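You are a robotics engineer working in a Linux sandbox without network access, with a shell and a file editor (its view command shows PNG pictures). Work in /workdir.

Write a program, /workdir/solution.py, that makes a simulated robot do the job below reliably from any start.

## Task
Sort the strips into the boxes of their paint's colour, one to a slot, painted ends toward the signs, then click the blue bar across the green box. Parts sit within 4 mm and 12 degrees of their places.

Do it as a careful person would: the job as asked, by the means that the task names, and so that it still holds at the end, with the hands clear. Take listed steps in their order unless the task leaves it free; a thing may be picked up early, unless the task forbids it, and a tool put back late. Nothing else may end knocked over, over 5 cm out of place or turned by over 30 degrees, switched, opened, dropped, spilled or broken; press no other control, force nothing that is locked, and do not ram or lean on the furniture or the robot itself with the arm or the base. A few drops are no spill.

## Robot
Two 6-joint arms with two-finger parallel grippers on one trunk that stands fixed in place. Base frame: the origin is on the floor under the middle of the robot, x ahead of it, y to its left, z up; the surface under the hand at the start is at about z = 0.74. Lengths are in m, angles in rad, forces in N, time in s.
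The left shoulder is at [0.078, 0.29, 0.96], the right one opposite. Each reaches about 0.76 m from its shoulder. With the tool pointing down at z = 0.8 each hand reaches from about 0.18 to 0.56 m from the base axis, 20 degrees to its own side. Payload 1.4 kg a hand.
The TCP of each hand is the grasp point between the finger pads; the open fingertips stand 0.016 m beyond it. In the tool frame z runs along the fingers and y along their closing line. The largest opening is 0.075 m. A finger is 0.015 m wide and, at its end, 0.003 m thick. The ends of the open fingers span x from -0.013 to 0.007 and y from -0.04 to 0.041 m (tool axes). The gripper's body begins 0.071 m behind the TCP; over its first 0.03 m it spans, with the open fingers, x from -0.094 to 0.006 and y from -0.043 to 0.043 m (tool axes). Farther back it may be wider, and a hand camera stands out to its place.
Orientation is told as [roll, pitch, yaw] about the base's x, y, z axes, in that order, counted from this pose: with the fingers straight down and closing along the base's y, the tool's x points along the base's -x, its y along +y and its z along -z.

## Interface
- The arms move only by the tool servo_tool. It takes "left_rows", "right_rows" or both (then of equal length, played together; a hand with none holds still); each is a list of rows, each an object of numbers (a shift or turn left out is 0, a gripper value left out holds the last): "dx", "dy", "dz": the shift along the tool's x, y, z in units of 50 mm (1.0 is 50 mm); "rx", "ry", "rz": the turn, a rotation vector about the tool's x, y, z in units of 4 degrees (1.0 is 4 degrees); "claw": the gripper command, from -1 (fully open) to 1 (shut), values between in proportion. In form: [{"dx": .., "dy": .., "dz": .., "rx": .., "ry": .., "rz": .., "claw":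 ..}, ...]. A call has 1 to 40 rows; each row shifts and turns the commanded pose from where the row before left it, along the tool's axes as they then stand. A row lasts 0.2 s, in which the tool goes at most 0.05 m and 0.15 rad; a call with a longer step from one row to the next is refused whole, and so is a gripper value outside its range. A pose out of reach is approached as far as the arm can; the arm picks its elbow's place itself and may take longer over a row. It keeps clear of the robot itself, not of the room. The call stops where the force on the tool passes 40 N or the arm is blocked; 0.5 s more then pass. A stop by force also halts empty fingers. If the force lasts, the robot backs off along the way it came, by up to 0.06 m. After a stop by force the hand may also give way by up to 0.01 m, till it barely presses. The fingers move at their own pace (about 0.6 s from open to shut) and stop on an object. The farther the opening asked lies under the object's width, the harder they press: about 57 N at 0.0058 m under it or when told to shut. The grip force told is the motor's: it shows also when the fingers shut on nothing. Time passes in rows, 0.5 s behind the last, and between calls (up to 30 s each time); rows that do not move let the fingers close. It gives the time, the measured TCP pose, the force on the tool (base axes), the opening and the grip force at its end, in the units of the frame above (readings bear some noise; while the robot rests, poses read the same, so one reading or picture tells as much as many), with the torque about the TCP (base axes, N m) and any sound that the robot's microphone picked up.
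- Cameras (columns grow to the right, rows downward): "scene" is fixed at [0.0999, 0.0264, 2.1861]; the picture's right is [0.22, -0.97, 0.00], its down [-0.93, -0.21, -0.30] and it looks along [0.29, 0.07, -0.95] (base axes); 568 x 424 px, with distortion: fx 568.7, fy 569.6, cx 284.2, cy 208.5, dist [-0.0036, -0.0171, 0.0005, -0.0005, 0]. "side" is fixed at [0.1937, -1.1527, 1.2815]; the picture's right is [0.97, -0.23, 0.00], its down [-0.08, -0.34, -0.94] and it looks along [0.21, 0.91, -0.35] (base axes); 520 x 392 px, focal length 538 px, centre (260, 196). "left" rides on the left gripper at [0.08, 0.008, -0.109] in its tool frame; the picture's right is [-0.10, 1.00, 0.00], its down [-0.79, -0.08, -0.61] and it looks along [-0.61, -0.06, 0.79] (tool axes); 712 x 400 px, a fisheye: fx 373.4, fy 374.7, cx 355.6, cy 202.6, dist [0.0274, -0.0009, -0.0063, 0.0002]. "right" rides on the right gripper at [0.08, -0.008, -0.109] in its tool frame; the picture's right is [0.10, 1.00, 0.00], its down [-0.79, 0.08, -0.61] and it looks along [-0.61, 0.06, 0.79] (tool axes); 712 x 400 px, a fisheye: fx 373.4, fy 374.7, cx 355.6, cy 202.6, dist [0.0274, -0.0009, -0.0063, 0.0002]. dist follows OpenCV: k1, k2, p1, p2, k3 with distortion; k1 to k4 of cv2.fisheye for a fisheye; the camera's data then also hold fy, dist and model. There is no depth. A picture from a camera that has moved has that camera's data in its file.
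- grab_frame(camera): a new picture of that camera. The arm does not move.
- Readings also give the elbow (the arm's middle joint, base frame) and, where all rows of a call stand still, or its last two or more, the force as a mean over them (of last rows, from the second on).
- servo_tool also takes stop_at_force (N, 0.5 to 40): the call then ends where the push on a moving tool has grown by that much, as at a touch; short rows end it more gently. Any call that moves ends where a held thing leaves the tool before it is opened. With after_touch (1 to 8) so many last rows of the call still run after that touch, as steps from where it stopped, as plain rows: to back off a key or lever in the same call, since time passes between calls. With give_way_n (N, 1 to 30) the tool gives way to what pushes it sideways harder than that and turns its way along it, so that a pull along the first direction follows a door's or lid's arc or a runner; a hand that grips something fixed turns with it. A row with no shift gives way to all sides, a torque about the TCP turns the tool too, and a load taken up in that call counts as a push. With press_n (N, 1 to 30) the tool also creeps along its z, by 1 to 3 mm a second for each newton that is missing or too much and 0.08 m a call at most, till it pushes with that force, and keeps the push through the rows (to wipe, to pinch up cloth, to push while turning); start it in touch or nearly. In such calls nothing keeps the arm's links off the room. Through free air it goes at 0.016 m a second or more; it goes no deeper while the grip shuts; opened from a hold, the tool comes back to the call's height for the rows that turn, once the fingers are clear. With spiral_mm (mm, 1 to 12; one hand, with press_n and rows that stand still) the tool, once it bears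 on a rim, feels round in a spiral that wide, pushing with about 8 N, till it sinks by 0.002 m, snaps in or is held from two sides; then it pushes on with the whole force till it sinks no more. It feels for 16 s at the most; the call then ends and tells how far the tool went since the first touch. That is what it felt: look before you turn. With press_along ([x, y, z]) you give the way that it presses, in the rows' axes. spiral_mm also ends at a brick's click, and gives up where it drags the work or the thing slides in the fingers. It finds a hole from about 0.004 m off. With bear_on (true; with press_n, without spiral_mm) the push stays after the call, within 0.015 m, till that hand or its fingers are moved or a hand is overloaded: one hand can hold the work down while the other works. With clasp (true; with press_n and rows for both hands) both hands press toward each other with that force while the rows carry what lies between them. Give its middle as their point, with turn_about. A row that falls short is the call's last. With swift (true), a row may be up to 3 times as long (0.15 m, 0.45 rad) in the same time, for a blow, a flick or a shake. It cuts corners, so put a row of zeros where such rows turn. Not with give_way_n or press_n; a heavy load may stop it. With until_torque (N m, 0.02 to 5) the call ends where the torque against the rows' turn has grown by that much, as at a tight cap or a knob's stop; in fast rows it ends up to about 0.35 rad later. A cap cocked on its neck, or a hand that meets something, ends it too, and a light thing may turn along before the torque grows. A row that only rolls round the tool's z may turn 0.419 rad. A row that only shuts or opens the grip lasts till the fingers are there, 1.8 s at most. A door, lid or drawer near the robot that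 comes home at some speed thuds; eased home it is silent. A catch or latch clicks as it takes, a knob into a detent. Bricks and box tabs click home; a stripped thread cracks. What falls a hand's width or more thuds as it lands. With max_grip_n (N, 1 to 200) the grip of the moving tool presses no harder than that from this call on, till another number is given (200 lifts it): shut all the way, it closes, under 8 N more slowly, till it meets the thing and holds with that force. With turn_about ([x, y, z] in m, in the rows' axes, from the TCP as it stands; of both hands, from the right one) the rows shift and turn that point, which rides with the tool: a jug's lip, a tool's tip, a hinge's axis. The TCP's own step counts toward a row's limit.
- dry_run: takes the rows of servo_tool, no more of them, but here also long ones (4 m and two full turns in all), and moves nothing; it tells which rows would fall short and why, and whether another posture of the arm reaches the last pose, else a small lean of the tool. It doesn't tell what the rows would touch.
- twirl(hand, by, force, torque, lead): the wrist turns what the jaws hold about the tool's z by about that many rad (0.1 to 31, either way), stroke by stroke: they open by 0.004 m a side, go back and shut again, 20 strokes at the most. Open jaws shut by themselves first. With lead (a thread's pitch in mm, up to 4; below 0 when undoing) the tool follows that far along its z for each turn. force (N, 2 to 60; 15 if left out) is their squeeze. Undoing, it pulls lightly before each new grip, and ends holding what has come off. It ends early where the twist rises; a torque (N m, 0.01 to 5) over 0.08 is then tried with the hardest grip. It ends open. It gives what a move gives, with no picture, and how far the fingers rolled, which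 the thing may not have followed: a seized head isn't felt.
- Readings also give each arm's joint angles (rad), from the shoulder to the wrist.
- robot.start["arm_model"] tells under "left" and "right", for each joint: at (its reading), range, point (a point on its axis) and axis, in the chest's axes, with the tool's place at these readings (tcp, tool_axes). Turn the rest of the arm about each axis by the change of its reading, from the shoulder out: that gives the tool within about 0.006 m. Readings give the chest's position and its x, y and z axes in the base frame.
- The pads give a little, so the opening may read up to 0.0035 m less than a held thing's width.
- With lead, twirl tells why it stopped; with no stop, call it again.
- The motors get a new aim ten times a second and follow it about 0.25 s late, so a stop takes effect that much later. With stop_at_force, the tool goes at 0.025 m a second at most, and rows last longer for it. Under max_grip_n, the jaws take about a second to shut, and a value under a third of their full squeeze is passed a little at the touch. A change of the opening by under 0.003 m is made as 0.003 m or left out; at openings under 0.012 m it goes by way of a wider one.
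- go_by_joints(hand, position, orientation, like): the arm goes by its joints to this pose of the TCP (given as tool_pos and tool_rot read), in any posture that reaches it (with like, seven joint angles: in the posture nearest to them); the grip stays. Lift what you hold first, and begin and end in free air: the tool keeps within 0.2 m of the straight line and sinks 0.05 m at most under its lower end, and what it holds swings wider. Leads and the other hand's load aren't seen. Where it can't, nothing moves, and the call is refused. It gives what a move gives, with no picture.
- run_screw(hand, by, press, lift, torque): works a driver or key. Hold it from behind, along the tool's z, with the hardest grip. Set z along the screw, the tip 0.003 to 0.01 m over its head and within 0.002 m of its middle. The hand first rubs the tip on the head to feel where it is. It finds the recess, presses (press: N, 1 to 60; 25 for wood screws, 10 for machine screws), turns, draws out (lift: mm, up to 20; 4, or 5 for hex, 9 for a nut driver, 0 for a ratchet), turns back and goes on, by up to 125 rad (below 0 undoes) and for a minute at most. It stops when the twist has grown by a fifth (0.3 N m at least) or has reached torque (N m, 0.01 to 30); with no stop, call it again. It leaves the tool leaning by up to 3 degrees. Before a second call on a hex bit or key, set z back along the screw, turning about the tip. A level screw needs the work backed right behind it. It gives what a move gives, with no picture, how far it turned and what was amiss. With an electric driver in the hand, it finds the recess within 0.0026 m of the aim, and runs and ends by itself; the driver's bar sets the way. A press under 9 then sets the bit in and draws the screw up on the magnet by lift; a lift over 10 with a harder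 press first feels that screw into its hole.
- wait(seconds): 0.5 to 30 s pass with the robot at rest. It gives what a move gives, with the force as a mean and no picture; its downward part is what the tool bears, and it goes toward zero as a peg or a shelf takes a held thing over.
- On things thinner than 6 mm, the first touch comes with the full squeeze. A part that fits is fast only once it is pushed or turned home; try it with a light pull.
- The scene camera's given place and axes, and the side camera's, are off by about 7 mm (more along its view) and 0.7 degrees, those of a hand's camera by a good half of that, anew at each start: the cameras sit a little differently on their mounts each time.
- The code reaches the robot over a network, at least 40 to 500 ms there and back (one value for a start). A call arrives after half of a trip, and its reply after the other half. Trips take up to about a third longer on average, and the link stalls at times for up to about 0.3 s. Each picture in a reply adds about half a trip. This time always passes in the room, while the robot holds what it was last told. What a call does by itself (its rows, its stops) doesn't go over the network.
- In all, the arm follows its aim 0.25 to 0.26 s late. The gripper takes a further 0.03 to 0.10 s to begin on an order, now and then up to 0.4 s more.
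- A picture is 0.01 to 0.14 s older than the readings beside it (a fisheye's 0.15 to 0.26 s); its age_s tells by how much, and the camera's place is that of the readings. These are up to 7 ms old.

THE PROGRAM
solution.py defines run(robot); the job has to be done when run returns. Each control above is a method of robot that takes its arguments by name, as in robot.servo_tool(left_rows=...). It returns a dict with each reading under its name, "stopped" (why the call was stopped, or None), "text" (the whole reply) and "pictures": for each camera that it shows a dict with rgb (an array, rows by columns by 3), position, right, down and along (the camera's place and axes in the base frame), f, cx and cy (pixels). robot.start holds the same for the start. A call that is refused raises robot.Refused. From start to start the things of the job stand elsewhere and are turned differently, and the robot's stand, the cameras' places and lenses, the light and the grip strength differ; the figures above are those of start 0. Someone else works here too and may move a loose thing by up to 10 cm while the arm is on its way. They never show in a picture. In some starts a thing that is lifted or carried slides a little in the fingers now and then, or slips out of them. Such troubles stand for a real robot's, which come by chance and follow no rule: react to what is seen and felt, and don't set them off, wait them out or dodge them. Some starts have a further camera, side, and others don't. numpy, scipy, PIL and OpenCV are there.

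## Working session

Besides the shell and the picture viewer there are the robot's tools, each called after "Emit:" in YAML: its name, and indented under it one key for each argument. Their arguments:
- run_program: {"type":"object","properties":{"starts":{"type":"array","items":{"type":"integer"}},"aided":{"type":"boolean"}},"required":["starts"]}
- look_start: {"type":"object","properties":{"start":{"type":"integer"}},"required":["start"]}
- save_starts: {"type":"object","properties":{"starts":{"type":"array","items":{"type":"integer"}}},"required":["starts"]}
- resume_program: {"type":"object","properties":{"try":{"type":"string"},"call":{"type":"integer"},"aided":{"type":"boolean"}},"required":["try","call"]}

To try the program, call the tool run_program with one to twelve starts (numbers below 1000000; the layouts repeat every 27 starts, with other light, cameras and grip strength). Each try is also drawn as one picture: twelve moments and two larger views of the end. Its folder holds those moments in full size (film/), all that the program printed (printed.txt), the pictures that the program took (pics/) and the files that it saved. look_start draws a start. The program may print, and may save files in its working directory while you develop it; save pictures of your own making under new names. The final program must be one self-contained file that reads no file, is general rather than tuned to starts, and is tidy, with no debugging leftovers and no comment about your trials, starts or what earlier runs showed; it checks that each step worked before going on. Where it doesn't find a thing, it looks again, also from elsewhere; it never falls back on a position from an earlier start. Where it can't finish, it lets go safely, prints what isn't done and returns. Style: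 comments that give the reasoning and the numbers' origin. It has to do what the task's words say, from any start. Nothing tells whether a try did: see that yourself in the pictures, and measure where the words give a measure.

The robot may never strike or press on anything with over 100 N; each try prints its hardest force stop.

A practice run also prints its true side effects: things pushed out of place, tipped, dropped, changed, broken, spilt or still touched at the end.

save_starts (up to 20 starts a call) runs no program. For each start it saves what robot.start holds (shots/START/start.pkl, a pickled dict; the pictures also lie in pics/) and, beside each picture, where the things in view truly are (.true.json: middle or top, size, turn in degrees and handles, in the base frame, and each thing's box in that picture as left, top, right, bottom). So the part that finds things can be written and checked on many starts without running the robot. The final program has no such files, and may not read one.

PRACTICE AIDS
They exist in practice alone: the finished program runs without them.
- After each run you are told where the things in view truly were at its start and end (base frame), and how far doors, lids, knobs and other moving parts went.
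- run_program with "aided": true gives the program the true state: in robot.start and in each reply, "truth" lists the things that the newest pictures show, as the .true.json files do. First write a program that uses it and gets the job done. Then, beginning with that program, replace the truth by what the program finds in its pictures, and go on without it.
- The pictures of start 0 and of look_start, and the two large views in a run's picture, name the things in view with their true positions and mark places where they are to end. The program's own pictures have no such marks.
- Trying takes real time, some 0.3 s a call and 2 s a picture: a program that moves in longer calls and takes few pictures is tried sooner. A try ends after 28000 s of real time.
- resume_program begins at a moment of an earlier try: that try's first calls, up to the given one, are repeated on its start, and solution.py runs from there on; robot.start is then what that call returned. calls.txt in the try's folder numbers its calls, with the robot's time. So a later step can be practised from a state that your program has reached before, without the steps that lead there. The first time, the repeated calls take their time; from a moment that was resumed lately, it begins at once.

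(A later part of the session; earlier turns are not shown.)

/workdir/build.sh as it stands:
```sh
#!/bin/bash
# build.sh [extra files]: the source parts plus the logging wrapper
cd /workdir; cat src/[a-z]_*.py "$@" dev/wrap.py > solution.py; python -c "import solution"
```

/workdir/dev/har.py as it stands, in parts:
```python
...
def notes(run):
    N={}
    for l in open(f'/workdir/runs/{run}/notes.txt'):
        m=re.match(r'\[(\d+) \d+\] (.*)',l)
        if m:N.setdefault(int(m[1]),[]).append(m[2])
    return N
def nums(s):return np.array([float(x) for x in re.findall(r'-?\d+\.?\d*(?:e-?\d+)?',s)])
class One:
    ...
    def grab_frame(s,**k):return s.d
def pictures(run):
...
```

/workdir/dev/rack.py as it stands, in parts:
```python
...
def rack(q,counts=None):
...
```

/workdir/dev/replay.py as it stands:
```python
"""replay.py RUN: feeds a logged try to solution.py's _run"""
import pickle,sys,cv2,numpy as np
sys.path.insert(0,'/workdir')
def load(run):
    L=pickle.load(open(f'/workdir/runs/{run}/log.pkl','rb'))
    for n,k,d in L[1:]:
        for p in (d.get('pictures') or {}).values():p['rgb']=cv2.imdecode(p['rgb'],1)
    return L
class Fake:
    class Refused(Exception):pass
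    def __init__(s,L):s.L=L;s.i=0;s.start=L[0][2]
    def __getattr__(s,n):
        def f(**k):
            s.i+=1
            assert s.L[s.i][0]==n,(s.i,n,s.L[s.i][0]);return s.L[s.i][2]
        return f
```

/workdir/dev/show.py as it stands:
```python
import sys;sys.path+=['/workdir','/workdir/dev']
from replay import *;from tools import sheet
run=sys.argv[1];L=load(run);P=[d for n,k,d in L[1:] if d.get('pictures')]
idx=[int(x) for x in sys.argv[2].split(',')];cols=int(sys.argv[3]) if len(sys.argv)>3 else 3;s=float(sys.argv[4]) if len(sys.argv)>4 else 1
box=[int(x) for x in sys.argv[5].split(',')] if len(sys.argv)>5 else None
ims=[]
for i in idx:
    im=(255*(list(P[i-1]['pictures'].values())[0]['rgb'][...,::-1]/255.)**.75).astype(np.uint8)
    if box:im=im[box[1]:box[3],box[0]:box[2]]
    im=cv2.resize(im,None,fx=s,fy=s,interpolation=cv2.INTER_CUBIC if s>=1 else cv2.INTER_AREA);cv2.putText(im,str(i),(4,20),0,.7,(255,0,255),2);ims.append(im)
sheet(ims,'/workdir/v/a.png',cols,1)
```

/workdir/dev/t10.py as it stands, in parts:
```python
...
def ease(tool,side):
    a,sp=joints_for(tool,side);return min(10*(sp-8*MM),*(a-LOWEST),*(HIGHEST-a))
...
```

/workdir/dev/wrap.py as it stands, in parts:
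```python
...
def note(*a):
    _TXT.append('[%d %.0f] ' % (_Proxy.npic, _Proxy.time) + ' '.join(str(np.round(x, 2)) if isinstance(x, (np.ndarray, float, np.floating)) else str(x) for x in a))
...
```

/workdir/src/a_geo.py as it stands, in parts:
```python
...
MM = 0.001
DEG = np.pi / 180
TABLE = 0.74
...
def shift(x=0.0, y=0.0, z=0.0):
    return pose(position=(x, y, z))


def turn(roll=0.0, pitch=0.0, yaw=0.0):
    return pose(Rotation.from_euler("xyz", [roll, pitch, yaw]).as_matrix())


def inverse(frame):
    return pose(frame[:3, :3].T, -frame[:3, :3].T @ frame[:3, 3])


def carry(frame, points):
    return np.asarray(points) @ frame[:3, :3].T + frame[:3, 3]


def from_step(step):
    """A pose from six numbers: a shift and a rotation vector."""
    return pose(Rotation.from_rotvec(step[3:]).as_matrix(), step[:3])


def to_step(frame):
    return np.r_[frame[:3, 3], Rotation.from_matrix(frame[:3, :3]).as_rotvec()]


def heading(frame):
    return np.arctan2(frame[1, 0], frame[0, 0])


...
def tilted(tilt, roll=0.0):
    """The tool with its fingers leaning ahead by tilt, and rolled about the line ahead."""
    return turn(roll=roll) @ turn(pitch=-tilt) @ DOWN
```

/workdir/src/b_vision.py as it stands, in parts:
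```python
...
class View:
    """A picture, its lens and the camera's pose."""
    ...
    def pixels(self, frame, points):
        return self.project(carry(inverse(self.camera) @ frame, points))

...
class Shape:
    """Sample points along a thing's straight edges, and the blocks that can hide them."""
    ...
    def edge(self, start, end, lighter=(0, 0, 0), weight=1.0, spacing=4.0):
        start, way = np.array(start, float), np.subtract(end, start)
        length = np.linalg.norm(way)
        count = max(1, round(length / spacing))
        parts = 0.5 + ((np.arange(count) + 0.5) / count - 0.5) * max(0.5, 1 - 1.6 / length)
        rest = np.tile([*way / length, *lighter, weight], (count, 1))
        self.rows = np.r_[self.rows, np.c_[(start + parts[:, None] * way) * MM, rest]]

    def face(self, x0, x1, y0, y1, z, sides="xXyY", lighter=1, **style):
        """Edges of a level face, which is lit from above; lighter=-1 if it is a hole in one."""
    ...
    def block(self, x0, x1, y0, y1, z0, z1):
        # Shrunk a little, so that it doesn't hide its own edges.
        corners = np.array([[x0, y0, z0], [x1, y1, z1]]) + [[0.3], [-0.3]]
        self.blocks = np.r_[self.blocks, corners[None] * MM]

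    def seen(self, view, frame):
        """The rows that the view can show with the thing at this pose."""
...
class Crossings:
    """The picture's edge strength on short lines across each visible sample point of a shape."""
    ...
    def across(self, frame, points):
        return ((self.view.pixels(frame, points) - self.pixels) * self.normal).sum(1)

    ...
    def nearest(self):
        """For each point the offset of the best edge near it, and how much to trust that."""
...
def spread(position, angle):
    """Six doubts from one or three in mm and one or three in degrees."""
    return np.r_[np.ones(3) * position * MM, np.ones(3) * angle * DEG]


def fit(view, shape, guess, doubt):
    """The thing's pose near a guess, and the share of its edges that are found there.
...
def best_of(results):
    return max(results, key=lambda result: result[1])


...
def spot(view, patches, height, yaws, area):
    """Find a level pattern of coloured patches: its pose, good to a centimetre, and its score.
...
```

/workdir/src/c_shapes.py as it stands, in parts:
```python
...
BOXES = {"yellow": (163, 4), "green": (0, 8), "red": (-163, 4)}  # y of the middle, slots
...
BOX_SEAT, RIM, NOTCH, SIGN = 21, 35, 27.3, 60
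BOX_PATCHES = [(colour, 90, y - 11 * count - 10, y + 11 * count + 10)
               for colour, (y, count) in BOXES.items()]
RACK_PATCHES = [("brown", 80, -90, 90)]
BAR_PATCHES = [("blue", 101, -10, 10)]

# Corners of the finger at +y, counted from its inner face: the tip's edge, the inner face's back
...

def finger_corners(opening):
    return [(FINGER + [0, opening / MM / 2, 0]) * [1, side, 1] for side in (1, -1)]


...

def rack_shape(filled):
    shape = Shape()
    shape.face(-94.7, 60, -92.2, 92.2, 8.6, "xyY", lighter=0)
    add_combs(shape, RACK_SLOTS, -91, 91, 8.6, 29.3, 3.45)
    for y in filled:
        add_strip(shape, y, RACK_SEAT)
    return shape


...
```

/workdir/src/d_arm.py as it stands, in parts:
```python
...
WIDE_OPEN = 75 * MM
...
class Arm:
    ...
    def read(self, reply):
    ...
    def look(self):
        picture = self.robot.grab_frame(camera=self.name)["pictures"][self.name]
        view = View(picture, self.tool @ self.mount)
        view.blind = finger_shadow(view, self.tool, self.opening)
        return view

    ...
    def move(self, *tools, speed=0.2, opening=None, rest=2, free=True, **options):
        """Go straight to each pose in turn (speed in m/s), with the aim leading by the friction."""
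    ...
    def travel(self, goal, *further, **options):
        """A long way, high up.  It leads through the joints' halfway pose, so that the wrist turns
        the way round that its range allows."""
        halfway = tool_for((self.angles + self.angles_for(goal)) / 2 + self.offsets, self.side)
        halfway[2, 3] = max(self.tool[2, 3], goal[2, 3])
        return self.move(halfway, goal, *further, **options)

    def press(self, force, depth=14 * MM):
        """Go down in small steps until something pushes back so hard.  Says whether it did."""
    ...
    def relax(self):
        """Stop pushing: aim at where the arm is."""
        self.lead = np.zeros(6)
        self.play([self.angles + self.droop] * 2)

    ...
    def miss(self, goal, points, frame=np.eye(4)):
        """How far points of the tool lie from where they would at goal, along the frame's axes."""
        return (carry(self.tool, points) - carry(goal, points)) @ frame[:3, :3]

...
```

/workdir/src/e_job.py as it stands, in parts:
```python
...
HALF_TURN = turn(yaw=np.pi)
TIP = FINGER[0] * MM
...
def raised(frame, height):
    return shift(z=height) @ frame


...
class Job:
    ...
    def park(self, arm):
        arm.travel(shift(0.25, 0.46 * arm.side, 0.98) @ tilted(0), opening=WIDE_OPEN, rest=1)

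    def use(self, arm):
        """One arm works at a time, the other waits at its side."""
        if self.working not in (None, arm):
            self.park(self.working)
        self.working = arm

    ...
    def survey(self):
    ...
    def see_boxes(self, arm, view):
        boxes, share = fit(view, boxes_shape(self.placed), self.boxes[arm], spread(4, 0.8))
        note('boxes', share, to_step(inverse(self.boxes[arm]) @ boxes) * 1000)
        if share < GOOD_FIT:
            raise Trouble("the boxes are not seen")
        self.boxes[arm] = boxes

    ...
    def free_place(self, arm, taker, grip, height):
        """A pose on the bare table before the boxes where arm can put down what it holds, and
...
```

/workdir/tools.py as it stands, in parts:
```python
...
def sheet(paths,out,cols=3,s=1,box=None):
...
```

```bash
cd /workdir; mkdir -p old; cp -r src old/src009; python - <<'E'
import re
p='src/c_shapes.py';s=open(p).read()
s=s.replace('''BAR_PATCHES = [("blue", 101, -10, 10)]
''','''HALF_BAR, BAR_SIDE, BEAM, BAR_MIDDLE = 101.5, 10.2, 7, 14  # half sizes; its middle's height on legs
BAR_PATCHES = [("blue", 101, -10, 10)]
# What the hand has to keep clear of, as x from, x to, y from, y to and height.
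BOX_BULK = [(-104, 104, -221, 221, 2), (-91, 91, -218, 218, RIM),
            *((90, 93, y - 43, y + 43, SIGN) for y, _ in BOXES.values())]
RACK_BULK = [(-95, 60, -93, 93, 9), (-87, 87, -92, 92, 32)]
BODY_BULK = [(-200, 180, -500, 500, 860)]  # the robot's own frame
''')
s=s.replace('''

def finger_corners(opening):''','''# Balls (x, y, z, radius) that enclose the fingers when they are 35 mm apart, the gripper's body,
# the wrist and the camera.  Measured in side-camera pictures.
HAND = np.array([(x, side * y, z, radius) for side in (1, -1) for x, y, z, radius in (
    (2, 19, 12, 4), (-3, 21, -8, 8), (0, 27, -30, 8), (0, 34, -52, 10), (-35, 24, -35, 8),
    (-45, 34, -55, 10), (-85, 34, -62, 10), (0, 38, -80, 10), (-45, 38, -80, 10), (-88, 38, -80, 10))]
    + [(-43, 0, -120, 30), (-43, 0, -170, 35), (45, 0, -118, 12), (88, 0, -120, 22)]) * MM


def finger_corners(opening):''')
s=s.replace('''def rack_shape(filled):''','''def bar_shape():
    shape = Shape()
    shape.face(-HALF_BAR, HALF_BAR, -BAR_SIDE, BAR_SIDE, BEAM, "yY")
    shape.face(-HALF_BAR, HALF_BAR, -BAR_SIDE, BAR_SIDE, BEAM, "xX", spacing=1.5)
    shape.face(-HALF_BAR, HALF_BAR, -BAR_SIDE, BAR_SIDE, -BEAM, "yY", lighter=0, weight=0.5)
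    shape.face(-HALF_BAR, HALF_BAR, -BAR_SIDE, BAR_SIDE, -BAR_MIDDLE, "xX", lighter=0, spacing=2)
    shape.block(-HALF_BAR, HALF_BAR, -BAR_SIDE, BAR_SIDE, -BEAM, BEAM)
    for x in (-HALF_BAR, HALF_BAR):
        shape.block(*sorted((x, x * 0.97)), -BAR_SIDE, BAR_SIDE, -BAR_MIDDLE, BEAM)
        for y in (-BAR_SIDE, BAR_SIDE):
            shape.edge((x, y, -BAR_MIDDLE), (x, y, BEAM), spacing=3)
    return shape


def rack_shape(filled):''')
open(p,'w').write(s)
E
cat > dev/t_bar.py <<'E'


def clearance(frame, bulk, points):
    bulk = np.array(bulk) * MM
    points = carry(inverse(frame), points)[..., None, :]
    beyond = np.maximum(points - bulk[:, [1, 3, 4]], np.c_[bulk[:, [0, 2]], -np.ones(len(bulk))] - points)
    return np.linalg.norm(np.maximum(beyond, 0), axis=-1).min(-1)


def room(self, arm, points):
    things = [(self.boxes[arm], BOX_BULK), (np.eye(4), BODY_BULK), *((rack, RACK_BULK) for rack in self.rack.values())]
    return np.min([clearance(frame, bulk, points) for frame, bulk in things], 0)


def hand_room(self, arm, tool):
    balls = carry(tool, HAND[:, :3])
    return min((room(self, arm, balls) - HAND[:, 3]).min(), balls[-1, 2] - TABLE - HAND[-1, 3])


BAR_OPENING = 35 * MM


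def bar_grip(back, tilt, roll, depth):
    return shift(-back) @ turn(roll) @ shift(z=-depth) @ tilted(tilt) @ shift(*-TIP)


def withdrawn(thing, grip, by):
    return thing @ shift(*by * np.cross([1, 0, 0], grip[:3, 1])) @ grip


def plan_bar(self, bar):
    best = (None, -np.inf)
    for arm, facing, back, tilt, roll in product(self.arms, (np.eye(4), HALF_TURN), (30, 50, 70, 88), (12, 20, 28, 34, 39), range(-51, 52, 3)):
        lowest = (BAR_MIDDLE * MM - (BAR_OPENING / 2 + 2.5 * MM) * abs(np.sin(roll * DEG))) / np.cos(roll * DEG)
        grip = bar_grip(back * MM, tilt * DEG, roll * DEG, lowest - 1.5 * MM)
        merit = -abs(roll) - back / 20 - abs(tilt - 20) / 5
        tool = bar @ facing @ grip
        if merit > best[1] and min(arm.ease(tool), arm.ease(raised(tool, 0.08))) > 0.0:
            merit -= 3 * max(0, 15 - hand_room(self, arm, tool) / MM)
            if merit > best[1]:
                best = ((arm, bar @ facing, grip), merit, (arm.name, back, tilt, roll, hand_room(self, arm, tool)))
    note('plan', best[1:])
    return best[0]


def see_bar(view, guess, doubt=spread([8, 8, 2], [0.5, 1, 3])):
    bar, share = fit(view, bar_shape(), guess, doubt)
    note('bar', share, to_step(inverse(guess) @ bar) * 1000, bar[:3, 3] * 1000)
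    return bar


def scan(robot, arm):
    for yaw, y in product((0, 45, 90), (-0.1, 0.0, 0.15, 0.3, 0.45)):
        rows, last = [], arm.aim
        xs = np.arange(0.38, 0.15, -0.01)
        for x in xs:
            goal = shift(x, y, 0.755) @ turn(yaw=yaw * DEG) @ tilted(20 * DEG)
            step = to_step(inverse(last) @ goal) / np.repeat([0.05, 4 * DEG], 3)
            rows.append(dict(zip(("dx", "dy", "dz", "rx", "ry", "rz"), step.tolist())))
            last = goal
        r = robot.dry_run(left_rows=rows)
        note('dry', yaw, y, [k for k in r if k not in ('text',)] if y == 0 and yaw == 0 else '', r['text'][:420].replace('\n', '|'))


def run(robot):
    job = Job(robot)
    job.survey()
    arm = job.arms[0]
    job.park(arm)
    scan(robot, arm)
    scene = View(robot.grab_frame(camera="scene")["pictures"]["scene"])
    boxes, _ = spot(scene, BOX_PATCHES, 25, np.arange(-12, 13, 3) * DEG, (0.2, 0.9, -0.5, 0.5))
    bar, score = spot(scene, BAR_PATCHES, 18, np.arange(0, 180, 2) * DEG, (0.2, 0.95, -0.5, 0.8))
    bar = shift(*(job.boxes[arm] - boxes)[:2, 3], BAR_MIDDLE * MM) @ bar
    note('spot', bar[:3, 3] * 1000, heading(bar) / DEG, score)
    for _ in range(2):
        arm, bar, grip = plan_bar(job, bar)
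        job.use(arm)
        arm.travel(raised(withdrawn(bar, grip, 0.03), 0.06), withdrawn(bar, grip, 0.04), opening=BAR_OPENING, rest=0)
        arm.move(withdrawn(bar, grip, 0.03), speed=0.05)
        bar = see_bar(arm.look(), bar)
        if arm.ease(bar @ grip) > -0.04:
            break
        arm.move(raised(arm.tool, 0.06))
    for height in (0.028, 0.003, 0):
        arm.move(withdrawn(bar, grip, height), speed=0.05)
        bar = see_bar(arm.look(), bar, spread([3, 3, 2], [0.5, 1, 1]))
        note('miss', arm.miss(withdrawn(bar, grip, height), [0, 0, 0], bar) * 1000, arm.force)
    arm.press(4)
    bar = see_bar(arm.look(), bar, spread([3, 3, 2], [0.5, 1, 1]))
    arm.held = inverse(arm.tool) @ bar
    arm.grip(0)
    arm.grip(0)
    note('shut', arm.opening * 1000, arm.force)
    see_bar(arm.look(), bar, spread([3, 3, 2], [10, 1, 1]))
    arm.move(raised(arm.tool, 0.02), speed=0.04)
    see_bar(arm.look(), arm.tool @ arm.held, spread([3, 3, 2], [10, 1, 1]))
    arm.move(raised(arm.tool, 0.08), speed=0.1)
    arm.move(shift(-0.18) @ arm.tool)
    note('carried', arm.opening * 1000)
    held = see_bar(arm.look(), arm.tool @ arm.held, spread([3, 3, 2], [10, 1, 1]))
    arm.held = inverse(arm.tool) @ held
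    grip = bar_grip(40 * MM, 25 * DEG, 0, 4 * MM)
    place = job.free_place(arm, job.arms[0], grip, BAR_MIDDLE * MM)
    tool = place @ inverse(arm.held)
    arm.travel(raised(tool, 0.09), raised(tool, 25 * MM), rest=0)
    arm.move(raised(tool, 3 * MM), speed=0.05, rest=1)
    arm.press(6)
    arm.relax()
    arm.look()
    stands = arm.tool @ arm.held
    arm.grip(40 * MM)
    arm.look()
    arm.move(withdrawn(stands, inverse(arm.held), 0.03), raised(withdrawn(stands, inverse(arm.held), 0.03), 0.05), speed=0.06)
    arm = job.arms[0]
    job.use(arm)
    bar = shift(*place[:2, 3], TABLE + BAR_MIDDLE * MM) @ turn(yaw=heading(stands))
    for back, yaw, height in ((0.04, 0, 0.05), (0.07, 0.5, 0.03), (0.07, -0.5, 0.03), (0.09, 0.9, 0.03), (0.09, -0.9, 0.03), (0.04, 0, 0.03), (0.04, 0, 0.0)):
        goal = raised(bar @ shift(-back) @ turn(yaw=yaw) @ bar_grip(0, 25 * DEG, 0, 4 * MM), height)
        if arm.ease(goal) > 0 and hand_room(job, arm, goal) > 0.01:
            arm.move(goal, opening=WIDE_OPEN, speed=0.12)
            bar = see_bar(arm.look(), bar, spread([5, 5, 2], [0.5, 1, 2]))
    arm.move(raised(arm.tool, 0.1))
    for y in (0.04, 0.07):
        goal = job.boxes[arm] @ shift(-0.0, y, 0.06) @ turn(yaw=-np.pi / 2) @ tilted(25 * DEG)
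        if arm.ease(goal) > 0:
            arm.move(raised(goal, 0.04), goal)
            job.see_boxes(arm, arm.look())
E
./build.sh dev/t_bar.py && echo ok
```

```text
ok
```

Emit:
run_program:
  starts: [0,5,23,10]
  aided: true

```text
start 0: the program ran to its end; ended at 105 s after 88 calls; force stops 0; side effects: none; picture: runs/010_start0/film.png
truly, at the start (base frame, m): yellow-tipped strip middle [0.5, 0.486, 0.766], turned -108.0 degrees; green-tipped strip middle [0.493, 0.465, 0.766], turned -108.0 degrees; green-tipped strip middle [0.487, 0.444, 0.766], turned 72.0 degrees; yellow-tipped strip middle [0.48, 0.423, 0.766], turned -108.0 degrees; green-tipped strip middle [0.473, 0.402, 0.766], turned -108.0 degrees; yellow-tipped strip middle [0.466, 0.381, 0.766], turned 72.0 degrees; yellow-tipped strip middle [0.46, 0.36, 0.766], turned -108.0 degrees; green-tipped strip middle [0.453, 0.339, 0.766], turned -108.0 degrees; green-tipped strip middle [0.389, -0.206, 0.766], turned -96.0 degrees; red-tipped strip middle [0.386, -0.228, 0.766], turned 84.0 degrees; green-tipped strip middle [0.384, -0.25, 0.766], turned -96.0 degrees; green-tipped strip middle [0.382, -0.271, 0.766], turned -96.0 degrees; red-tipped strip middle [0.38, -0.293, 0.766], turned -96.0 degrees; red-tipped strip middle [0.378, -0.315, 0.766], turned -96.0 degrees; green-tipped strip middle [0.376, -0.337, 0.766], turned 84.0 degrees; red-tipped strip middle [0.373, -0.359, 0.766], turned -96.0 degrees
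truly, at the end (base frame, m): yellow-tipped strip middle [0.5, 0.486, 0.766], turned -108.0 degrees; green-tipped strip middle [0.493, 0.465, 0.766], turned -108.0 degrees; green-tipped strip middle [0.487, 0.444, 0.766], turned 72.0 degrees; yellow-tipped strip middle [0.48, 0.423, 0.766], turned -108.0 degrees; green-tipped strip middle [0.473, 0.402, 0.766], turned -108.0 degrees; yellow-tipped strip middle [0.466, 0.381, 0.766], turned 72.0 degrees; yellow-tipped strip middle [0.46, 0.36, 0.766], turned -108.0 degrees; green-tipped strip middle [0.453, 0.339, 0.766], turned -108.0 degrees; green-tipped strip middle [0.389, -0.206, 0.766], turned -96.0 degrees; red-tipped strip middle [0.386, -0.228, 0.766], turned 84.0 degrees; green-tipped strip middle [0.384, -0.25, 0.766], turned -96.0 degrees; green-tipped strip middle [0.382, -0.271, 0.766], turned -96.0 degrees; red-tipped strip middle [0.38, -0.293, 0.766], turned -96.0 degrees; red-tipped strip middle [0.378, -0.315, 0.766], turned -96.0 degrees; green-tipped strip middle [0.376, -0.337, 0.766], turned 84.0 degrees; red-tipped strip middle [0.373, -0.359, 0.766], turned -96.0 degrees

start 5: the program ran to its end; ended at 113 s after 91 calls; force stops 0; side effects: none; picture: runs/010_start5/film.png
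truly, at the start (base frame, m): yellow-tipped strip middle [0.423, 0.553, 0.766], turned -82.0 degrees; green-tipped strip middle [0.426, 0.531, 0.766], turned -82.0 degrees; green-tipped strip middle [0.429, 0.51, 0.766], turned 98.0 degrees; yellow-tipped strip middle [0.432, 0.488, 0.766], turned -82.0 degrees; green-tipped strip middle [0.435, 0.466, 0.766], turned -82.0 degrees; yellow-tipped strip middle [0.438, 0.444, 0.766], turned 98.0 degrees; yellow-tipped strip middle [0.441, 0.422, 0.766], turned -82.0 degrees; green-tipped strip middle [0.444, 0.401, 0.766], turned -82.0 degrees; green-tipped strip middle [0.479, -0.212, 0.766], turned -72.0 degrees; red-tipped strip middle [0.486, -0.233, 0.766], turned 108.0 degrees; green-tipped strip middle [0.493, -0.254, 0.766], turned -72.0 degrees; green-tipped strip middle [0.5, -0.275, 0.766], turned -72.0 degrees; red-tipped strip middle [0.506, -0.296, 0.766], turned -72.0 degrees; red-tipped strip middle [0.513, -0.317, 0.766], turned -72.0 degrees; green-tipped strip middle [0.52, -0.338, 0.766], turned 108.0 degrees; red-tipped strip middle [0.527, -0.359, 0.766], turned -72.0 degrees
truly, at the end (base frame, m): yellow-tipped strip middle [0.423, 0.553, 0.766], turned -82.0 degrees; green-tipped strip middle [0.426, 0.531, 0.766], turned -82.0 degrees; green-tipped strip middle [0.429, 0.51, 0.766], turned 98.0 degrees; yellow-tipped strip middle [0.432, 0.488, 0.766], turned -82.0 degrees; green-tipped strip middle [0.435, 0.466, 0.766], turned -82.0 degrees; yellow-tipped strip middle [0.438, 0.444, 0.766], turned 98.0 degrees; yellow-tipped strip middle [0.441, 0.422, 0.766], turned -82.0 degrees; green-tipped strip middle [0.444, 0.401, 0.766], turned -82.0 degrees; green-tipped strip middle [0.479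, -0.212, 0.766], turned -72.0 degrees; red-tipped strip middle [0.486, -0.233, 0.766], turned 108.0 degrees; green-tipped strip middle [0.493, -0.254, 0.766], turned -72.0 degrees; green-tipped strip middle [0.5, -0.275, 0.766], turned -72.0 degrees; red-tipped strip middle [0.506, -0.296, 0.766], turned -72.0 degrees; red-tipped strip middle [0.513, -0.317, 0.766], turned -72.0 degrees; green-tipped strip middle [0.52, -0.338, 0.766], turned 108.0 degrees; red-tipped strip middle [0.527, -0.359, 0.766], turned -72.0 degrees

start 23: the program ran to its end; ended at 108 s after 91 calls; force stops 0; side effects: none; picture: runs/010_start23/film.png
truly, at the start (base frame, m): yellow-tipped strip middle [0.545, 0.395, 0.766], turned -70.0 degrees; green-tipped strip middle [0.552, 0.374, 0.766], turned -70.0 degrees; green-tipped strip middle [0.56, 0.353, 0.766], turned 110.0 degrees; yellow-tipped strip middle [0.567, 0.333, 0.766], turned -70.0 degrees; green-tipped strip middle [0.575, 0.312, 0.766], turned -70.0 degrees; yellow-tipped strip middle [0.582, 0.291, 0.766], turned 110.0 degrees; yellow-tipped strip middle [0.59, 0.271, 0.766], turned -70.0 degrees; green-tipped strip middle [0.597, 0.25, 0.766], turned -70.0 degrees; green-tipped strip middle [0.595, -0.341, 0.766], turned -113.0 degrees; red-tipped strip middle [0.586, -0.361, 0.766], turned 67.0 degrees; green-tipped strip middle [0.577, -0.382, 0.766], turned -113.0 degrees; green-tipped strip middle [0.569, -0.402, 0.766], turned -113.0 degrees; red-tipped strip middle [0.56, -0.422, 0.766], turned -113.0 degrees; red-tipped strip middle [0.551, -0.442, 0.766], turned -113.0 degrees; green-tipped strip middle [0.542, -0.462, 0.766], turned 67.0 degrees; red-tipped strip middle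 [0.534, -0.483, 0.766], turned -113.0 degrees
truly, at the end (base frame, m): yellow-tipped strip middle [0.545, 0.395, 0.766], turned -70.0 degrees; green-tipped strip middle [0.552, 0.374, 0.766], turned -70.0 degrees; green-tipped strip middle [0.56, 0.353, 0.766], turned 110.0 degrees; yellow-tipped strip middle [0.567, 0.333, 0.766], turned -70.0 degrees; green-tipped strip middle [0.575, 0.312, 0.766], turned -70.0 degrees; yellow-tipped strip middle [0.582, 0.291, 0.766], turned 110.0 degrees; yellow-tipped strip middle [0.59, 0.271, 0.766], turned -70.0 degrees; green-tipped strip middle [0.597, 0.25, 0.766], turned -70.0 degrees; green-tipped strip middle [0.595, -0.341, 0.766], turned -113.0 degrees; red-tipped strip middle [0.586, -0.361, 0.766], turned 67.0 degrees; green-tipped strip middle [0.577, -0.382, 0.766], turned -113.0 degrees; green-tipped strip middle [0.569, -0.402, 0.766], turned -113.0 degrees; red-tipped strip middle [0.56, -0.422, 0.766], turned -113.0 degrees; red-tipped strip middle [0.551, -0.442, 0.766], turned -113.0 degrees; green-tipped strip middle [0.542, -0.462, 0.766], turned 67.0 degrees; red-tipped strip middle [0.534, -0.483, 0.766], turned -113.0 degrees

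start 10: the program ran to its end; ended at 94 s after 81 calls; force stops 0; side effects: none; picture: runs/010_start10/film.png
truly, at the start (base frame, m): yellow-tipped strip middle [0.528, 0.414, 0.766], turned -79.0 degrees; green-tipped strip middle [0.532, 0.392, 0.766], turned -79.0 degrees; green-tipped strip middle [0.537, 0.371, 0.766], turned 101.0 degrees; yellow-tipped strip middle [0.541, 0.349, 0.766], turned -79.0 degrees; green-tipped strip middle [0.545, 0.327, 0.766], turned -79.0 degrees; yellow-tipped strip middle [0.549, 0.306, 0.766], turned 101.0 degrees; yellow-tipped strip middle [0.553, 0.284, 0.766], turned -79.0 degrees; green-tipped strip middle [0.557, 0.263, 0.766], turned -79.0 degrees; green-tipped strip middle [0.45, -0.247, 0.766], turned -104.0 degrees; red-tipped strip middle [0.445, -0.269, 0.766], turned 76.0 degrees; green-tipped strip middle [0.439, -0.29, 0.766], turned -104.0 degrees; green-tipped strip middle [0.434, -0.311, 0.766], turned -104.0 degrees; red-tipped strip middle [0.429, -0.333, 0.766], turned -104.0 degrees; red-tipped strip middle [0.424, -0.354, 0.766], turned -104.0 degrees; green-tipped strip middle [0.419, -0.375, 0.766], turned 76.0 degrees; red-tipped strip middle [0.414, -0.397, 0.766], turned -104.0 degrees
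truly, at the end (base frame, m): yellow-tipped strip middle [0.528, 0.414, 0.766], turned -79.0 degrees; green-tipped strip middle [0.532, 0.392, 0.766], turned -79.0 degrees; green-tipped strip middle [0.537, 0.371, 0.766], turned 101.0 degrees; yellow-tipped strip middle [0.541, 0.349, 0.766], turned -79.0 degrees; green-tipped strip middle [0.545, 0.327, 0.766], turned -79.0 degrees; yellow-tipped strip middle [0.549, 0.306, 0.766], turned 101.0 degrees; yellow-tipped strip middle [0.553, 0.284, 0.766], turned -79.0 degrees; green-tipped strip middle [0.557, 0.263, 0.766], turned -79.0 degrees; green-tipped strip middle [0.45, -0.247, 0.766], turned -104.0 degrees; red-tipped strip middle [0.445, -0.269, 0.766], turned 76.0 degrees; green-tipped strip middle [0.439, -0.29, 0.766], turned -104.0 degrees; green-tipped strip middle [0.434, -0.311, 0.766], turned -104.0 degrees; red-tipped strip middle [0.429, -0.333, 0.766], turned -104.0 degrees; red-tipped strip middle [0.424, -0.354, 0.766], turned -104.0 degrees; green-tipped strip middle [0.419, -0.375, 0.766], turned 76.0 degrees; red-tipped strip middle [0.414, -0.397, 0.766], turned -104.0 degrees
```

```bash
cd /workdir; grep dry runs/010_start0/notes.txt | cut -c1-330 | head -3;  for s in 0 5 23 10; do echo == $s; sed -n '/spot/,$p' runs/010_start$s/notes.txt | grep -v -E "press|^[a-z]" | cut -c1-150; done
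```

```text
[9 41] dry 0 -0.1  left hand would fall short: row 10, 11, 12, 13, 14, 15, 16, 17, 18, 19, 20, 21, 22, 23 (row 10: the arm would meet the robot's body; short by 0.012 m and 0.0 rad; no clear posture reaches the last pose from here)
[9 41] dry 0 0.0 ['stopped', 'left hand would fall short', 'truth', 'pictures'] left hand would fall short: row 10, 11, 12, 13, 14, 15, 16, 17, 18, 19, 20, 21, 22, 23 (row 10: the arm would meet the robot's body; short by 0.013 m and 0.0 rad; no clear posture reaches the last pose from here)
[9 41] dry 0 0.15  left hand would fall short: row 10, 11, 12, 13, 14, 15, 16, 17, 18, 19, 20, 21, 22, 23 (row 10: the arm would meet the robot's body; short by 0.013 m and 0.0 rad; no clear posture reaches the last pose from here)
== 0
[10 41] spot [699.37 290.06 754.  ] 40.0 0.64
[10 41] plan (-21.1, ('left', 30, 28, -18, np.float64(0.02127138355735346)))
[11 49] bar 0.92 [-3.37 13.71  4.8   9.36 -2.97 27.63] [687.97 298.39 758.8 ]
[12 50] bar 0.84 [-2.81  0.52  1.64 13.   -3.77  1.99] [685.54 296.9  760.44]
[12 50] miss [ 1.53  0.65 -3.79] [ 5.9  0.3 -1. ]
[13 52] bar 0.61 [ 0.59 -0.52 -2.56  9.86  3.46 -0.33] [686.3  296.96 757.86]
[13 52] miss [-0.61  0.47  3.59] [-5.7  0.   1. ]
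[14 54] bar 0.55 [ -1.62  -1.05  -1.06  -8.23 -14.19  12.61] [685.77 295.13 756.76]
[14 54] miss [ 1.93 -0.22  2.88] [-6.1 -0.5  0.4]
[15 62] bar 0.27 [  2.76   1.17  -2.31   0.41  -7.41 -12.52] [687.01 297.92 754.53]
[15 65] shut 24.7 [-0.3 -0.4  4.1]
[16 65] bar 0.19 [  2.12   0.44  -0.66 156.87  14.09 -16.96] [688.3  299.68 753.94]
[17 67] bar 0.62 [ -0.01  -1.59   0.86 -31.73   3.61  10.55] [686.2  296.73 771.51]
[17 71] carried 21.2
[18 71] bar 0.81 [  -5.58   -1.96   -2.57 -191.71   13.71  -18.8 ] [499.93 292.83 846.43]
[18 71] free place [287.37  20.06] -90.0 0.64
[21 86] bar 0.84 [ 8.61 -3.44 12.81 -4.45  0.58 10.  ] [283.83  11.49 766.81]
[22 88] bar 0.97 [  4.34  -3.54  -0.36 -10.91  16.33  18.66] [280.29   7.15 766.46]
[23 92] bar 0.91 [  2.45   5.1   -0.95  25.92  -5.17 -30.89] [285.42   4.8  765.39]
[24 94] bar 0.84 [-1.05  2.58  0.79  0.36  9.28 -9.31] [288.     5.81 766.22]
[25 97] bar 0.91 [  1.55  -4.33   0.11 -11.88  -0.63  20.83] [283.64   4.35 766.25]
[26 99] bar 0.93 [  0.88  -0.38  -2.98  -1.29 -10.83   3.66] [283.25   3.54 763.25]
[27 103] boxes 0.81 [ 2.18  0.21 -1.65 -8.15 -2.15 -0.44]
[28 105] boxes 0.79 [-1.15  1.11 -0.63  0.67  4.73 -0.91]
== 5
[10 39] spot [721.63 474.34 754.  ] 118.0 0.33
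[10 39] plan (-37.5, ('left', 30, 20, 36, np.float64(0.07194016801747319)))
[11 47] bar 0.98 [-20.7    5.11  10.02  -6.27   8.32   2.44] [716.42 495.02 764.02]
[12 49] bar 0.99 [-3.15  1.19  0.99  3.05 -1.65 -3.97] [715.99 498.35 765.02]
[12 49] miss [1.8  0.01 1.18] [-5.8 -2.3  0.8]
[13 51] bar 0.95 [-0.57  1.72 -1.3  -1.93 -2.74 -0.27] [717.23 499.67 763.72]
[13 51] miss [-0.93 -1.1   2.  ] [1.5 1.1 0. ]
[14 52] bar 0.93 [-0.3   0.47 -0.6   0.16  1.42  1.05] [717.51 500.15 763.12]
[14 52] miss [-0.37  0.32  2.41] [-7.1 -2.4  1.5]
[15 61] bar 0.86 [-1.19 -1.23 -0.39 -2.03 -4.36  8.41] [715.86 500.62 762.74]
[15 64] shut 26.4 [-6.2 -2.7  1.8]
[16 64] bar 0.79 [ 3.12 -1.76 -0.44 25.48  1.94 10.34] [715.79 497.04 762.31]
[17 66] bar 0.74 [-0.81 -3.16 -1.1  24.44  4.77  7.28] [711.23 499.35 777.68]
[17 70] carried 26.4
[18 70] bar 0.8 [ 0.69 -2.84 -1.7  25.82  1.84  5.32] [493.11 483.81 780.91]
[18 70] free place [282.63 -56.66] -90.0 0.73
[21 86] bar 0.08 [  0.03   7.46   0.75   0.84   1.92 -92.81] [290.07 -57.03 754.75]
[22 88] bar 0.59 [   0.5    -2.23    4.55  -15.07    4.47 -114.33] [287.8  -57.23 759.3 ]
[23 92] bar 0.57 [ -1.25   7.51  -1.15  28.25 -23.76 -20.79] [295.36 -57.88 758.05]
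[24 96] bar 0.37 [  4.21  -8.61   2.75 -19.48   7.73   8.49] [285.92 -59.56 760.76]
[25 101] bar 0.39 [-5.48 10.65 -1.28 24.12 -6.19 -9.22] [297.62 -57.06 759.36]
[26 104] bar 0.5 [ 1.34 -4.02 -0.64  0.26 10.92 -1.47] [293.39 -57.28 758.66]
[27 106] bar 0.42 [-6.6  -0.01 -1.6   0.58 -5.06  0.34] [295.19 -50.95 757.03]
[28 111] boxes 0.83 [-0.22 -1.55 -0.45 -4.88  3.45 -3.78]
[29 113] boxes 0.82 [ 0.19  1.74 -0.76  1.48  1.55  1.66]
== 23
[10 38] spot [748.58 161.29 754.  ] 88.0 0.43
[10 38] plan (-44.5, ('left', 50, 20, 42, np.float64(0.017872485654402463)))
[11 46] bar 0.96 [-22.21  -5.03   8.66 -11.72   9.31  36.92] [744.33 183.66 762.66]
[12 48] bar 0.94 [-3.1  -0.83  2.06 -2.47  1.05  1.43] [743.51 186.73 764.75]
[12 48] miss [ 2.76 -0.25 -4.45] [ 5.1  0.3 -2. ]
[13 50] bar 0.9 [ 9.22  1.61 -2.9   5.99 15.39 10.84] [745.11 177.55 761.73]
[13 50] miss [-8.94 -0.6   3.75] [-6.5  1.   1.4]
[14 52] bar 0.91 [ 1.69  0.13 -0.17  0.96 -0.33  0.16] [745.26 175.86 761.51]
[14 52] miss [0.16 1.51 2.08] [-2.2  0.8  1.9]
[15 60] bar 0.88 [-0.26 -0.33 -1.55 -0.44 -4.38  1.76] [744.92 176.16 759.97]
[15 63] shut 0.0 [-2.7  0.6  1.4]
[16 63] bar 0.4 [   2.13   -1.8     1.16 -302.4    28.16    3.62] [743.16 173.97 761.1 ]
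[17 65] bar 0.69 [  -4.17    5.17   -0.3  -133.72   -7.97  -22.85] [748.47 180.46 774.81]
[17 68] carried 0.0
[18 68] bar 0.39 [-0.28  0.57  2.09 22.2  -9.24 18.6 ] [563.52 176.29 856.75]
[18 68] free place [396.58 -51.71] -90.0 0.79
[21 87] bar 0.01 [ 2.64  1.18  0.89 -0.01 -6.37 -0.19] [397.77 -54.35 754.89]
[22 90] bar 0.03 [ -8.87  -5.35   0.38   0.61 -12.75   3.74] [392.39 -45.49 755.21]
[23 93] bar 0.02 [-9.35  5.32 -1.26  0.03 -5.95 27.86] [397.66 -36.13 753.77]
[24 97] bar 0.02 [-4.27  3.17 -0.23 -0.03 -0.53 23.62] [400.68 -31.76 753.44]
[25 102] bar 0.01 [-2.88 -4.99  0.48 -0.04 -4.6   7.44] [395.53 -29.16 753.85]
[26 105] bar 0.01 [  3.71  -1.54   1.3    0.19 -10.76  -0.07] [394.24 -32.92 755.26]
[27 107] bar 0.01 [  2.16   2.21   2.68   0.12 -24.33   0.9 ] [396.58 -34.82 758.03]
== 10
[10 40] spot [690.6  -17.95 754.  ] 92.0 0.52
[10 40] plan (np.float64(-95.7468128108797), ('right', 70, 28, -33, np.float64(-0.004215604270293237)))
[11 50] bar 0.94 [ -7.77  -4.15   7.29  14.89  16.36 -30.21] [695.02 -25.57 761.29]
[12 51] bar 0.93 [ 0.24 -0.    1.02  5.69 -0.07  0.52] [695.03 -25.31 762.31]
[12 51] miss [-0.08 -0.32  0.41] [-5.1 -2.   0.8]
[13 53] bar 0.89 [-0.66 -1.6  -0.96  4.1  -4.07  2.75] [696.61 -25.98 761.33]
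[13 53] miss [1.93 1.96 1.58] [-6.  -1.7  0.4]
[14 54] bar 0.85 [ 0.32 -0.34 -0.84  2.8  -2.4   0.58] [696.93 -25.67 760.48]
[14 54] miss [ 1.04 -0.17  1.2 ] [-7.3 -2.   0.4]
[15 56] bar 0.85 [ 0.55 -0.38 -1.03  1.97 -0.65  0.65] [697.27 -25.13 759.43]
[15 59] shut 0.0 [ 2.4 -0.3  1.3]
[16 59] bar 0.34 [ 2.09  7.15 -1.02 28.86 31.74 26.77] [690.07 -23.1  758.61]
[17 60] bar 0.41 [-1.76 -3.85  2.   40.65 34.14 31.32] [697.15 -27.46 775.79]
[17 64] carried 0.0
[18 64] bar 0.36 [-4.91 -2.53  0.83 73.43  3.    0.08] [513.72 -29.65 848.88]
[18 64] free place [335.18 219.13] 60.0 0.42
[20 81] STOP None time: 81.0
[21 90] bar 0.03 [  1.19   0.     0.62  -0.02  -2.23 -45.03] [335.77 220.17 754.62]
[22 91] bar 0.05 [  9.88  -4.67   3.31  -0.47 -14.78 -40.29] [344.98 226.04 757.95]
[23 93] bar 0.14 [ 5.69 -3.59  2.79 -0.01  2.99 19.07] [351.13 228.67 760.83]
```

```bash
cd /workdir; python dev/show.py 010_start0 13,15,17,18,22,23,24,26,27 3 0.9; grep dry runs/010_start0/notes.txt | sed -E 's/.*dry ([-0-9. ]+).*row ([0-9]+), .*\(row [0-9]+: ([^;]*);.*/\1 \2 \3/' | cut -c1-100
```

```text
0 -0.1   10 the arm would meet the robot's body
0 0.0  10 the arm would meet the robot's body
0 0.15   10 the arm would meet the robot's body
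0 0.3   10 the arm would meet the robot's body
0 0.45   20 the arm would meet the robot's body
45 -0.1   12 the arm would meet the robot's body
45 0.0   12 the arm would meet the robot's body
45 0.15   12 the arm would meet the robot's body
45 0.3   12 the arm would meet the robot's body
45 0.45   12 the arm would meet the robot's body
90 -0.1   1 joint 6 at its end (1 is at the shoulder)
90 0.0   1 joint 6 at its end (1 is at the shoulder)
90 0.15   2 joint 6 at its end (1 is at the shoulder)
90 0.3   17 the arm would meet the robot's body
90 0.45   17 the arm would meet the robot's body
```

View /workdir/v/a.png

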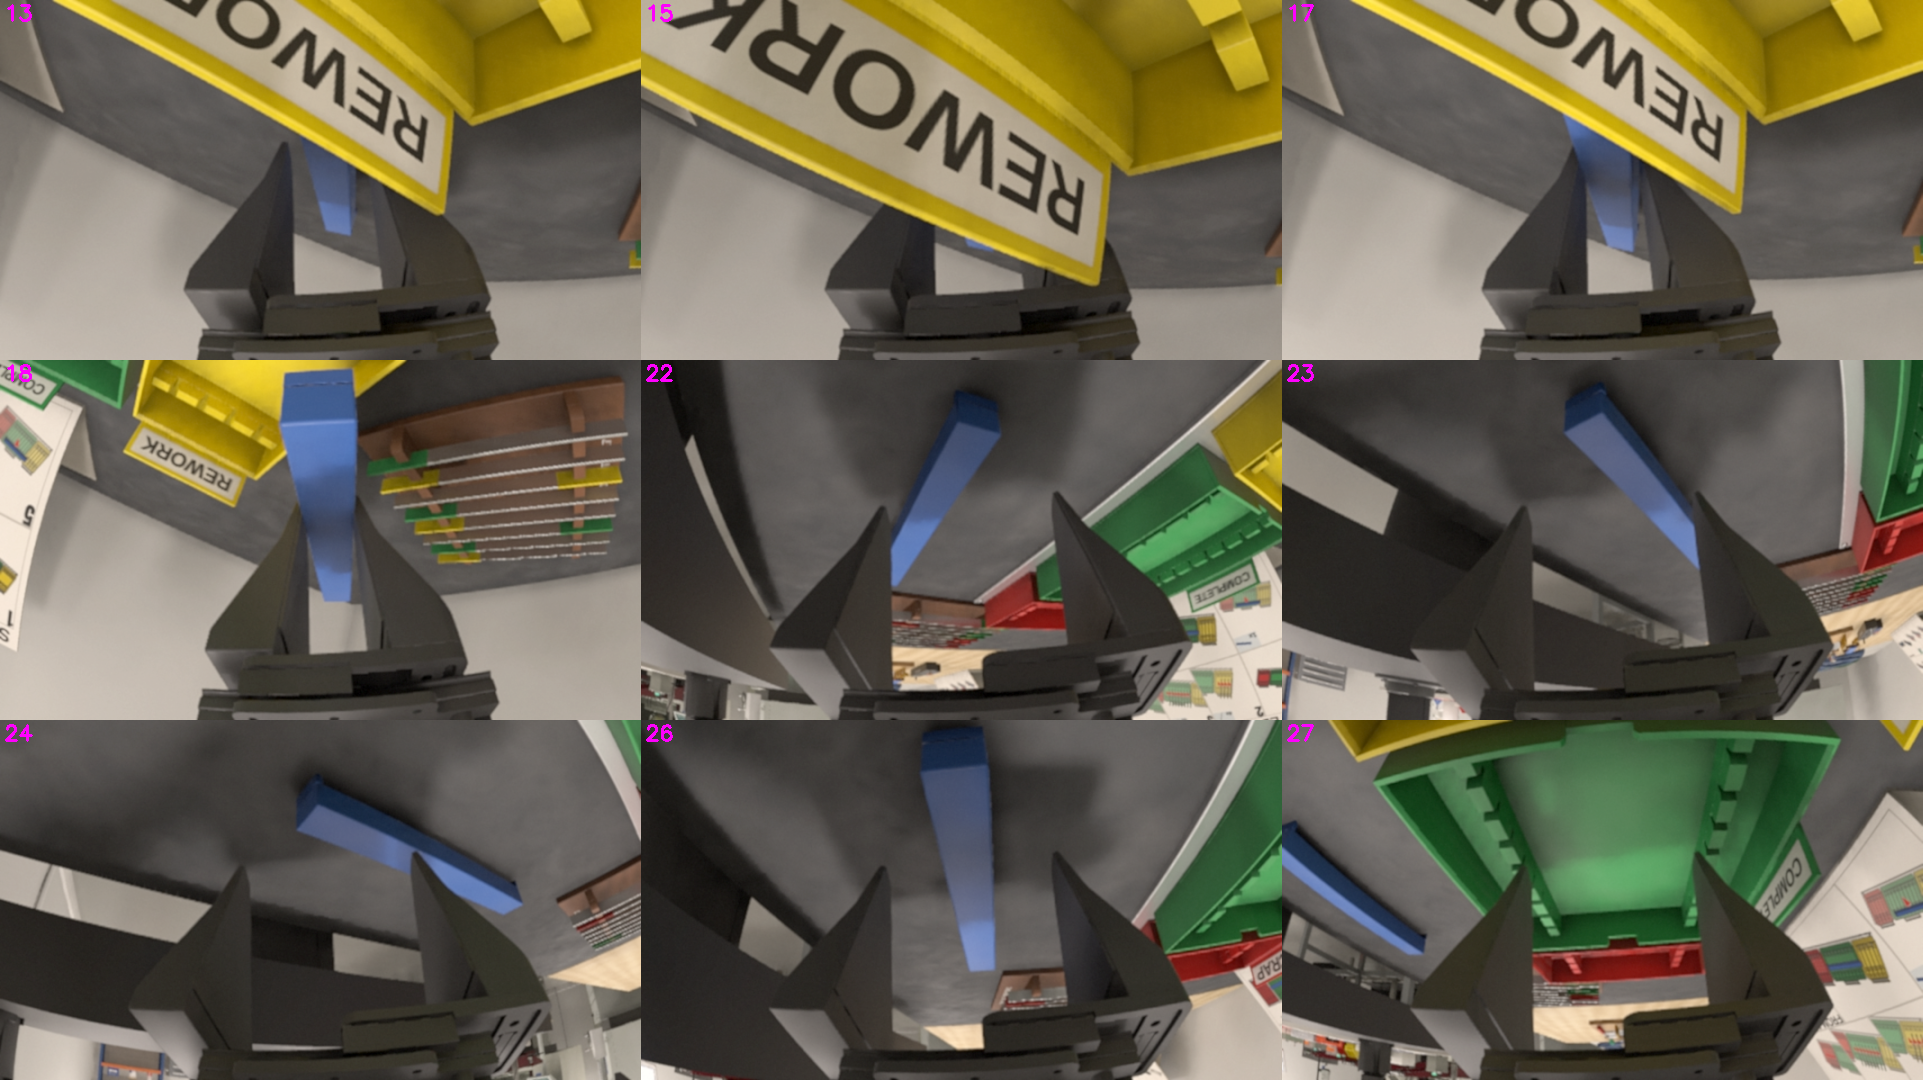

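```bash
cd /workdir; cat > dev/t12.py <<'E'
from har import *
sys.path.insert(0,'/workdir');from tools import sheet
def shape_for(d):
    S.HALF_BAR,S.BAR_SIDE,S.BEAM,S.BAR_MIDDLE=d;return S.bar_shape()
V=[]
for run,ks in(('010_start0',(21,22,23,24,25,26,18)),('010_start5',(11,13,15)),('010_start23',(11,14)),('010_start10',(11,14))):
    for k,a,look,N,d in pictures(run):
        if k in ks:
            v=look();l=[x for x in N if x.startswith('bar')][0];p=nums(l)[-3:]/1000
            V.append([run,k,v,p])
sp={r:nums([l for l in sum(notes(r).values(),[]) if l.startswith('spot')][0])[3] for r in set(v[0] for v in V)}
dims=np.array([102,11.5,10,20.])
for it,v in enumerate(V):
    run,k,view,p=v;yaw=sp[run]*DEG if k<19 else -np.pi/2
    sh=shape_for(dims)
    v[3]=best_of([fit(view,sh,shift(*p[:2],p[2]+dz)@turn(roll=r,yaw=yaw),spread([8,8,5],[1,1,3])) for dz in(-.008,-.004,0) for r in((0,) if k!=18 else(-.3,.3))])
    print(run,k,round(v[3][1],2),v[3][0][:3,3]*1000);v[3]=v[3][0]
def warp(P,d0,d):
    z=np.interp(P[:,2]/MM,[-d0[3],-d0[2],d0[2]],[-d[3],-d[2],d[2]])*MM
    return np.c_[P[:,0]*d[0]/d0[0],P[:,1]*d[1]/d0[1],z]
for it,reach in enumerate((6,5,4,3,2,2)):
    sh=shape_for(dims);C=[Crossings(v[2],sh,v[3],reach) for v in V];O=[c.nearest() for c in C]
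    def res(x):
        r=[]
        for i,(v,c,(o,t)) in enumerate(zip(V,C,O)):
            r.append((c.across(v[3]@from_step(x[4+6*i:10+6*i]/1000),warp(c.points,dims,x[:4]))-o)*np.sqrt(t));r.append(x[4+6*i:10+6*i]/100)
        return np.concatenate(r+[[(x[0]-102)*30]])
    x=least_squares(res,np.r_[dims,np.zeros(6*len(V))],loss='cauchy',f_scale=.7).x;dims=x[:4]
    for i,v in enumerate(V):v[3]=v[3]@from_step(x[4+6*i:10+6*i]/1000)
    print(dims)
sh=shape_for(dims);ims=[]
for run,k,view,T in V:
    print(run,k,round(Crossings(view,sh,T,2).share(),2),T[:3,3]*1000,T[2,:2]*1000)
    if run=='010_start0' and k in(24,25,18,23):
        px=view.pixels(T,sh.seen(view,T)[:,:3]);c=view.pixels(T,[-.1*np.sign((inverse(T)@view.camera)[0,3])*-1,0,0]).astype(int);x0,y0=max(0,c[0]-60),max(0,c[1]-50)
        im=cv2.resize((255*(view.rgb[y0:y0+100,x0:x0+120,::-1]/255.)**.55).astype(np.uint8),None,fx=5,fy=5,interpolation=cv2.INTER_CUBIC)
        for q in px:cv2.circle(im,tuple(((q-[x0,y0]+.5)*5).astype(int)),1,(0,0,255),-1)
        ims.append(im)
sheet(ims,'/workdir/v/a.png',2,1)
E
cd dev; python t12.py
```

```text
Traceback (most recent call last):
  File "/workdir/dev/t12.py", line 7, in <module>
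    for k,a,look,N,d in pictures(run):
                        ~~~~~~~~^^^^^
  File "/workdir/dev/har.py", line 33, in pictures
    a.read(d)
    ~~~~~~^^^
  File "/workdir/solution.py", line 574, in read
    self.reading = (shift(*reply[self.name + "_tool_pos"])
                           ~~~~~^^^^^^^^^^^^^^^^^^^^^^^^^
KeyError: 'left_tool_pos'
```

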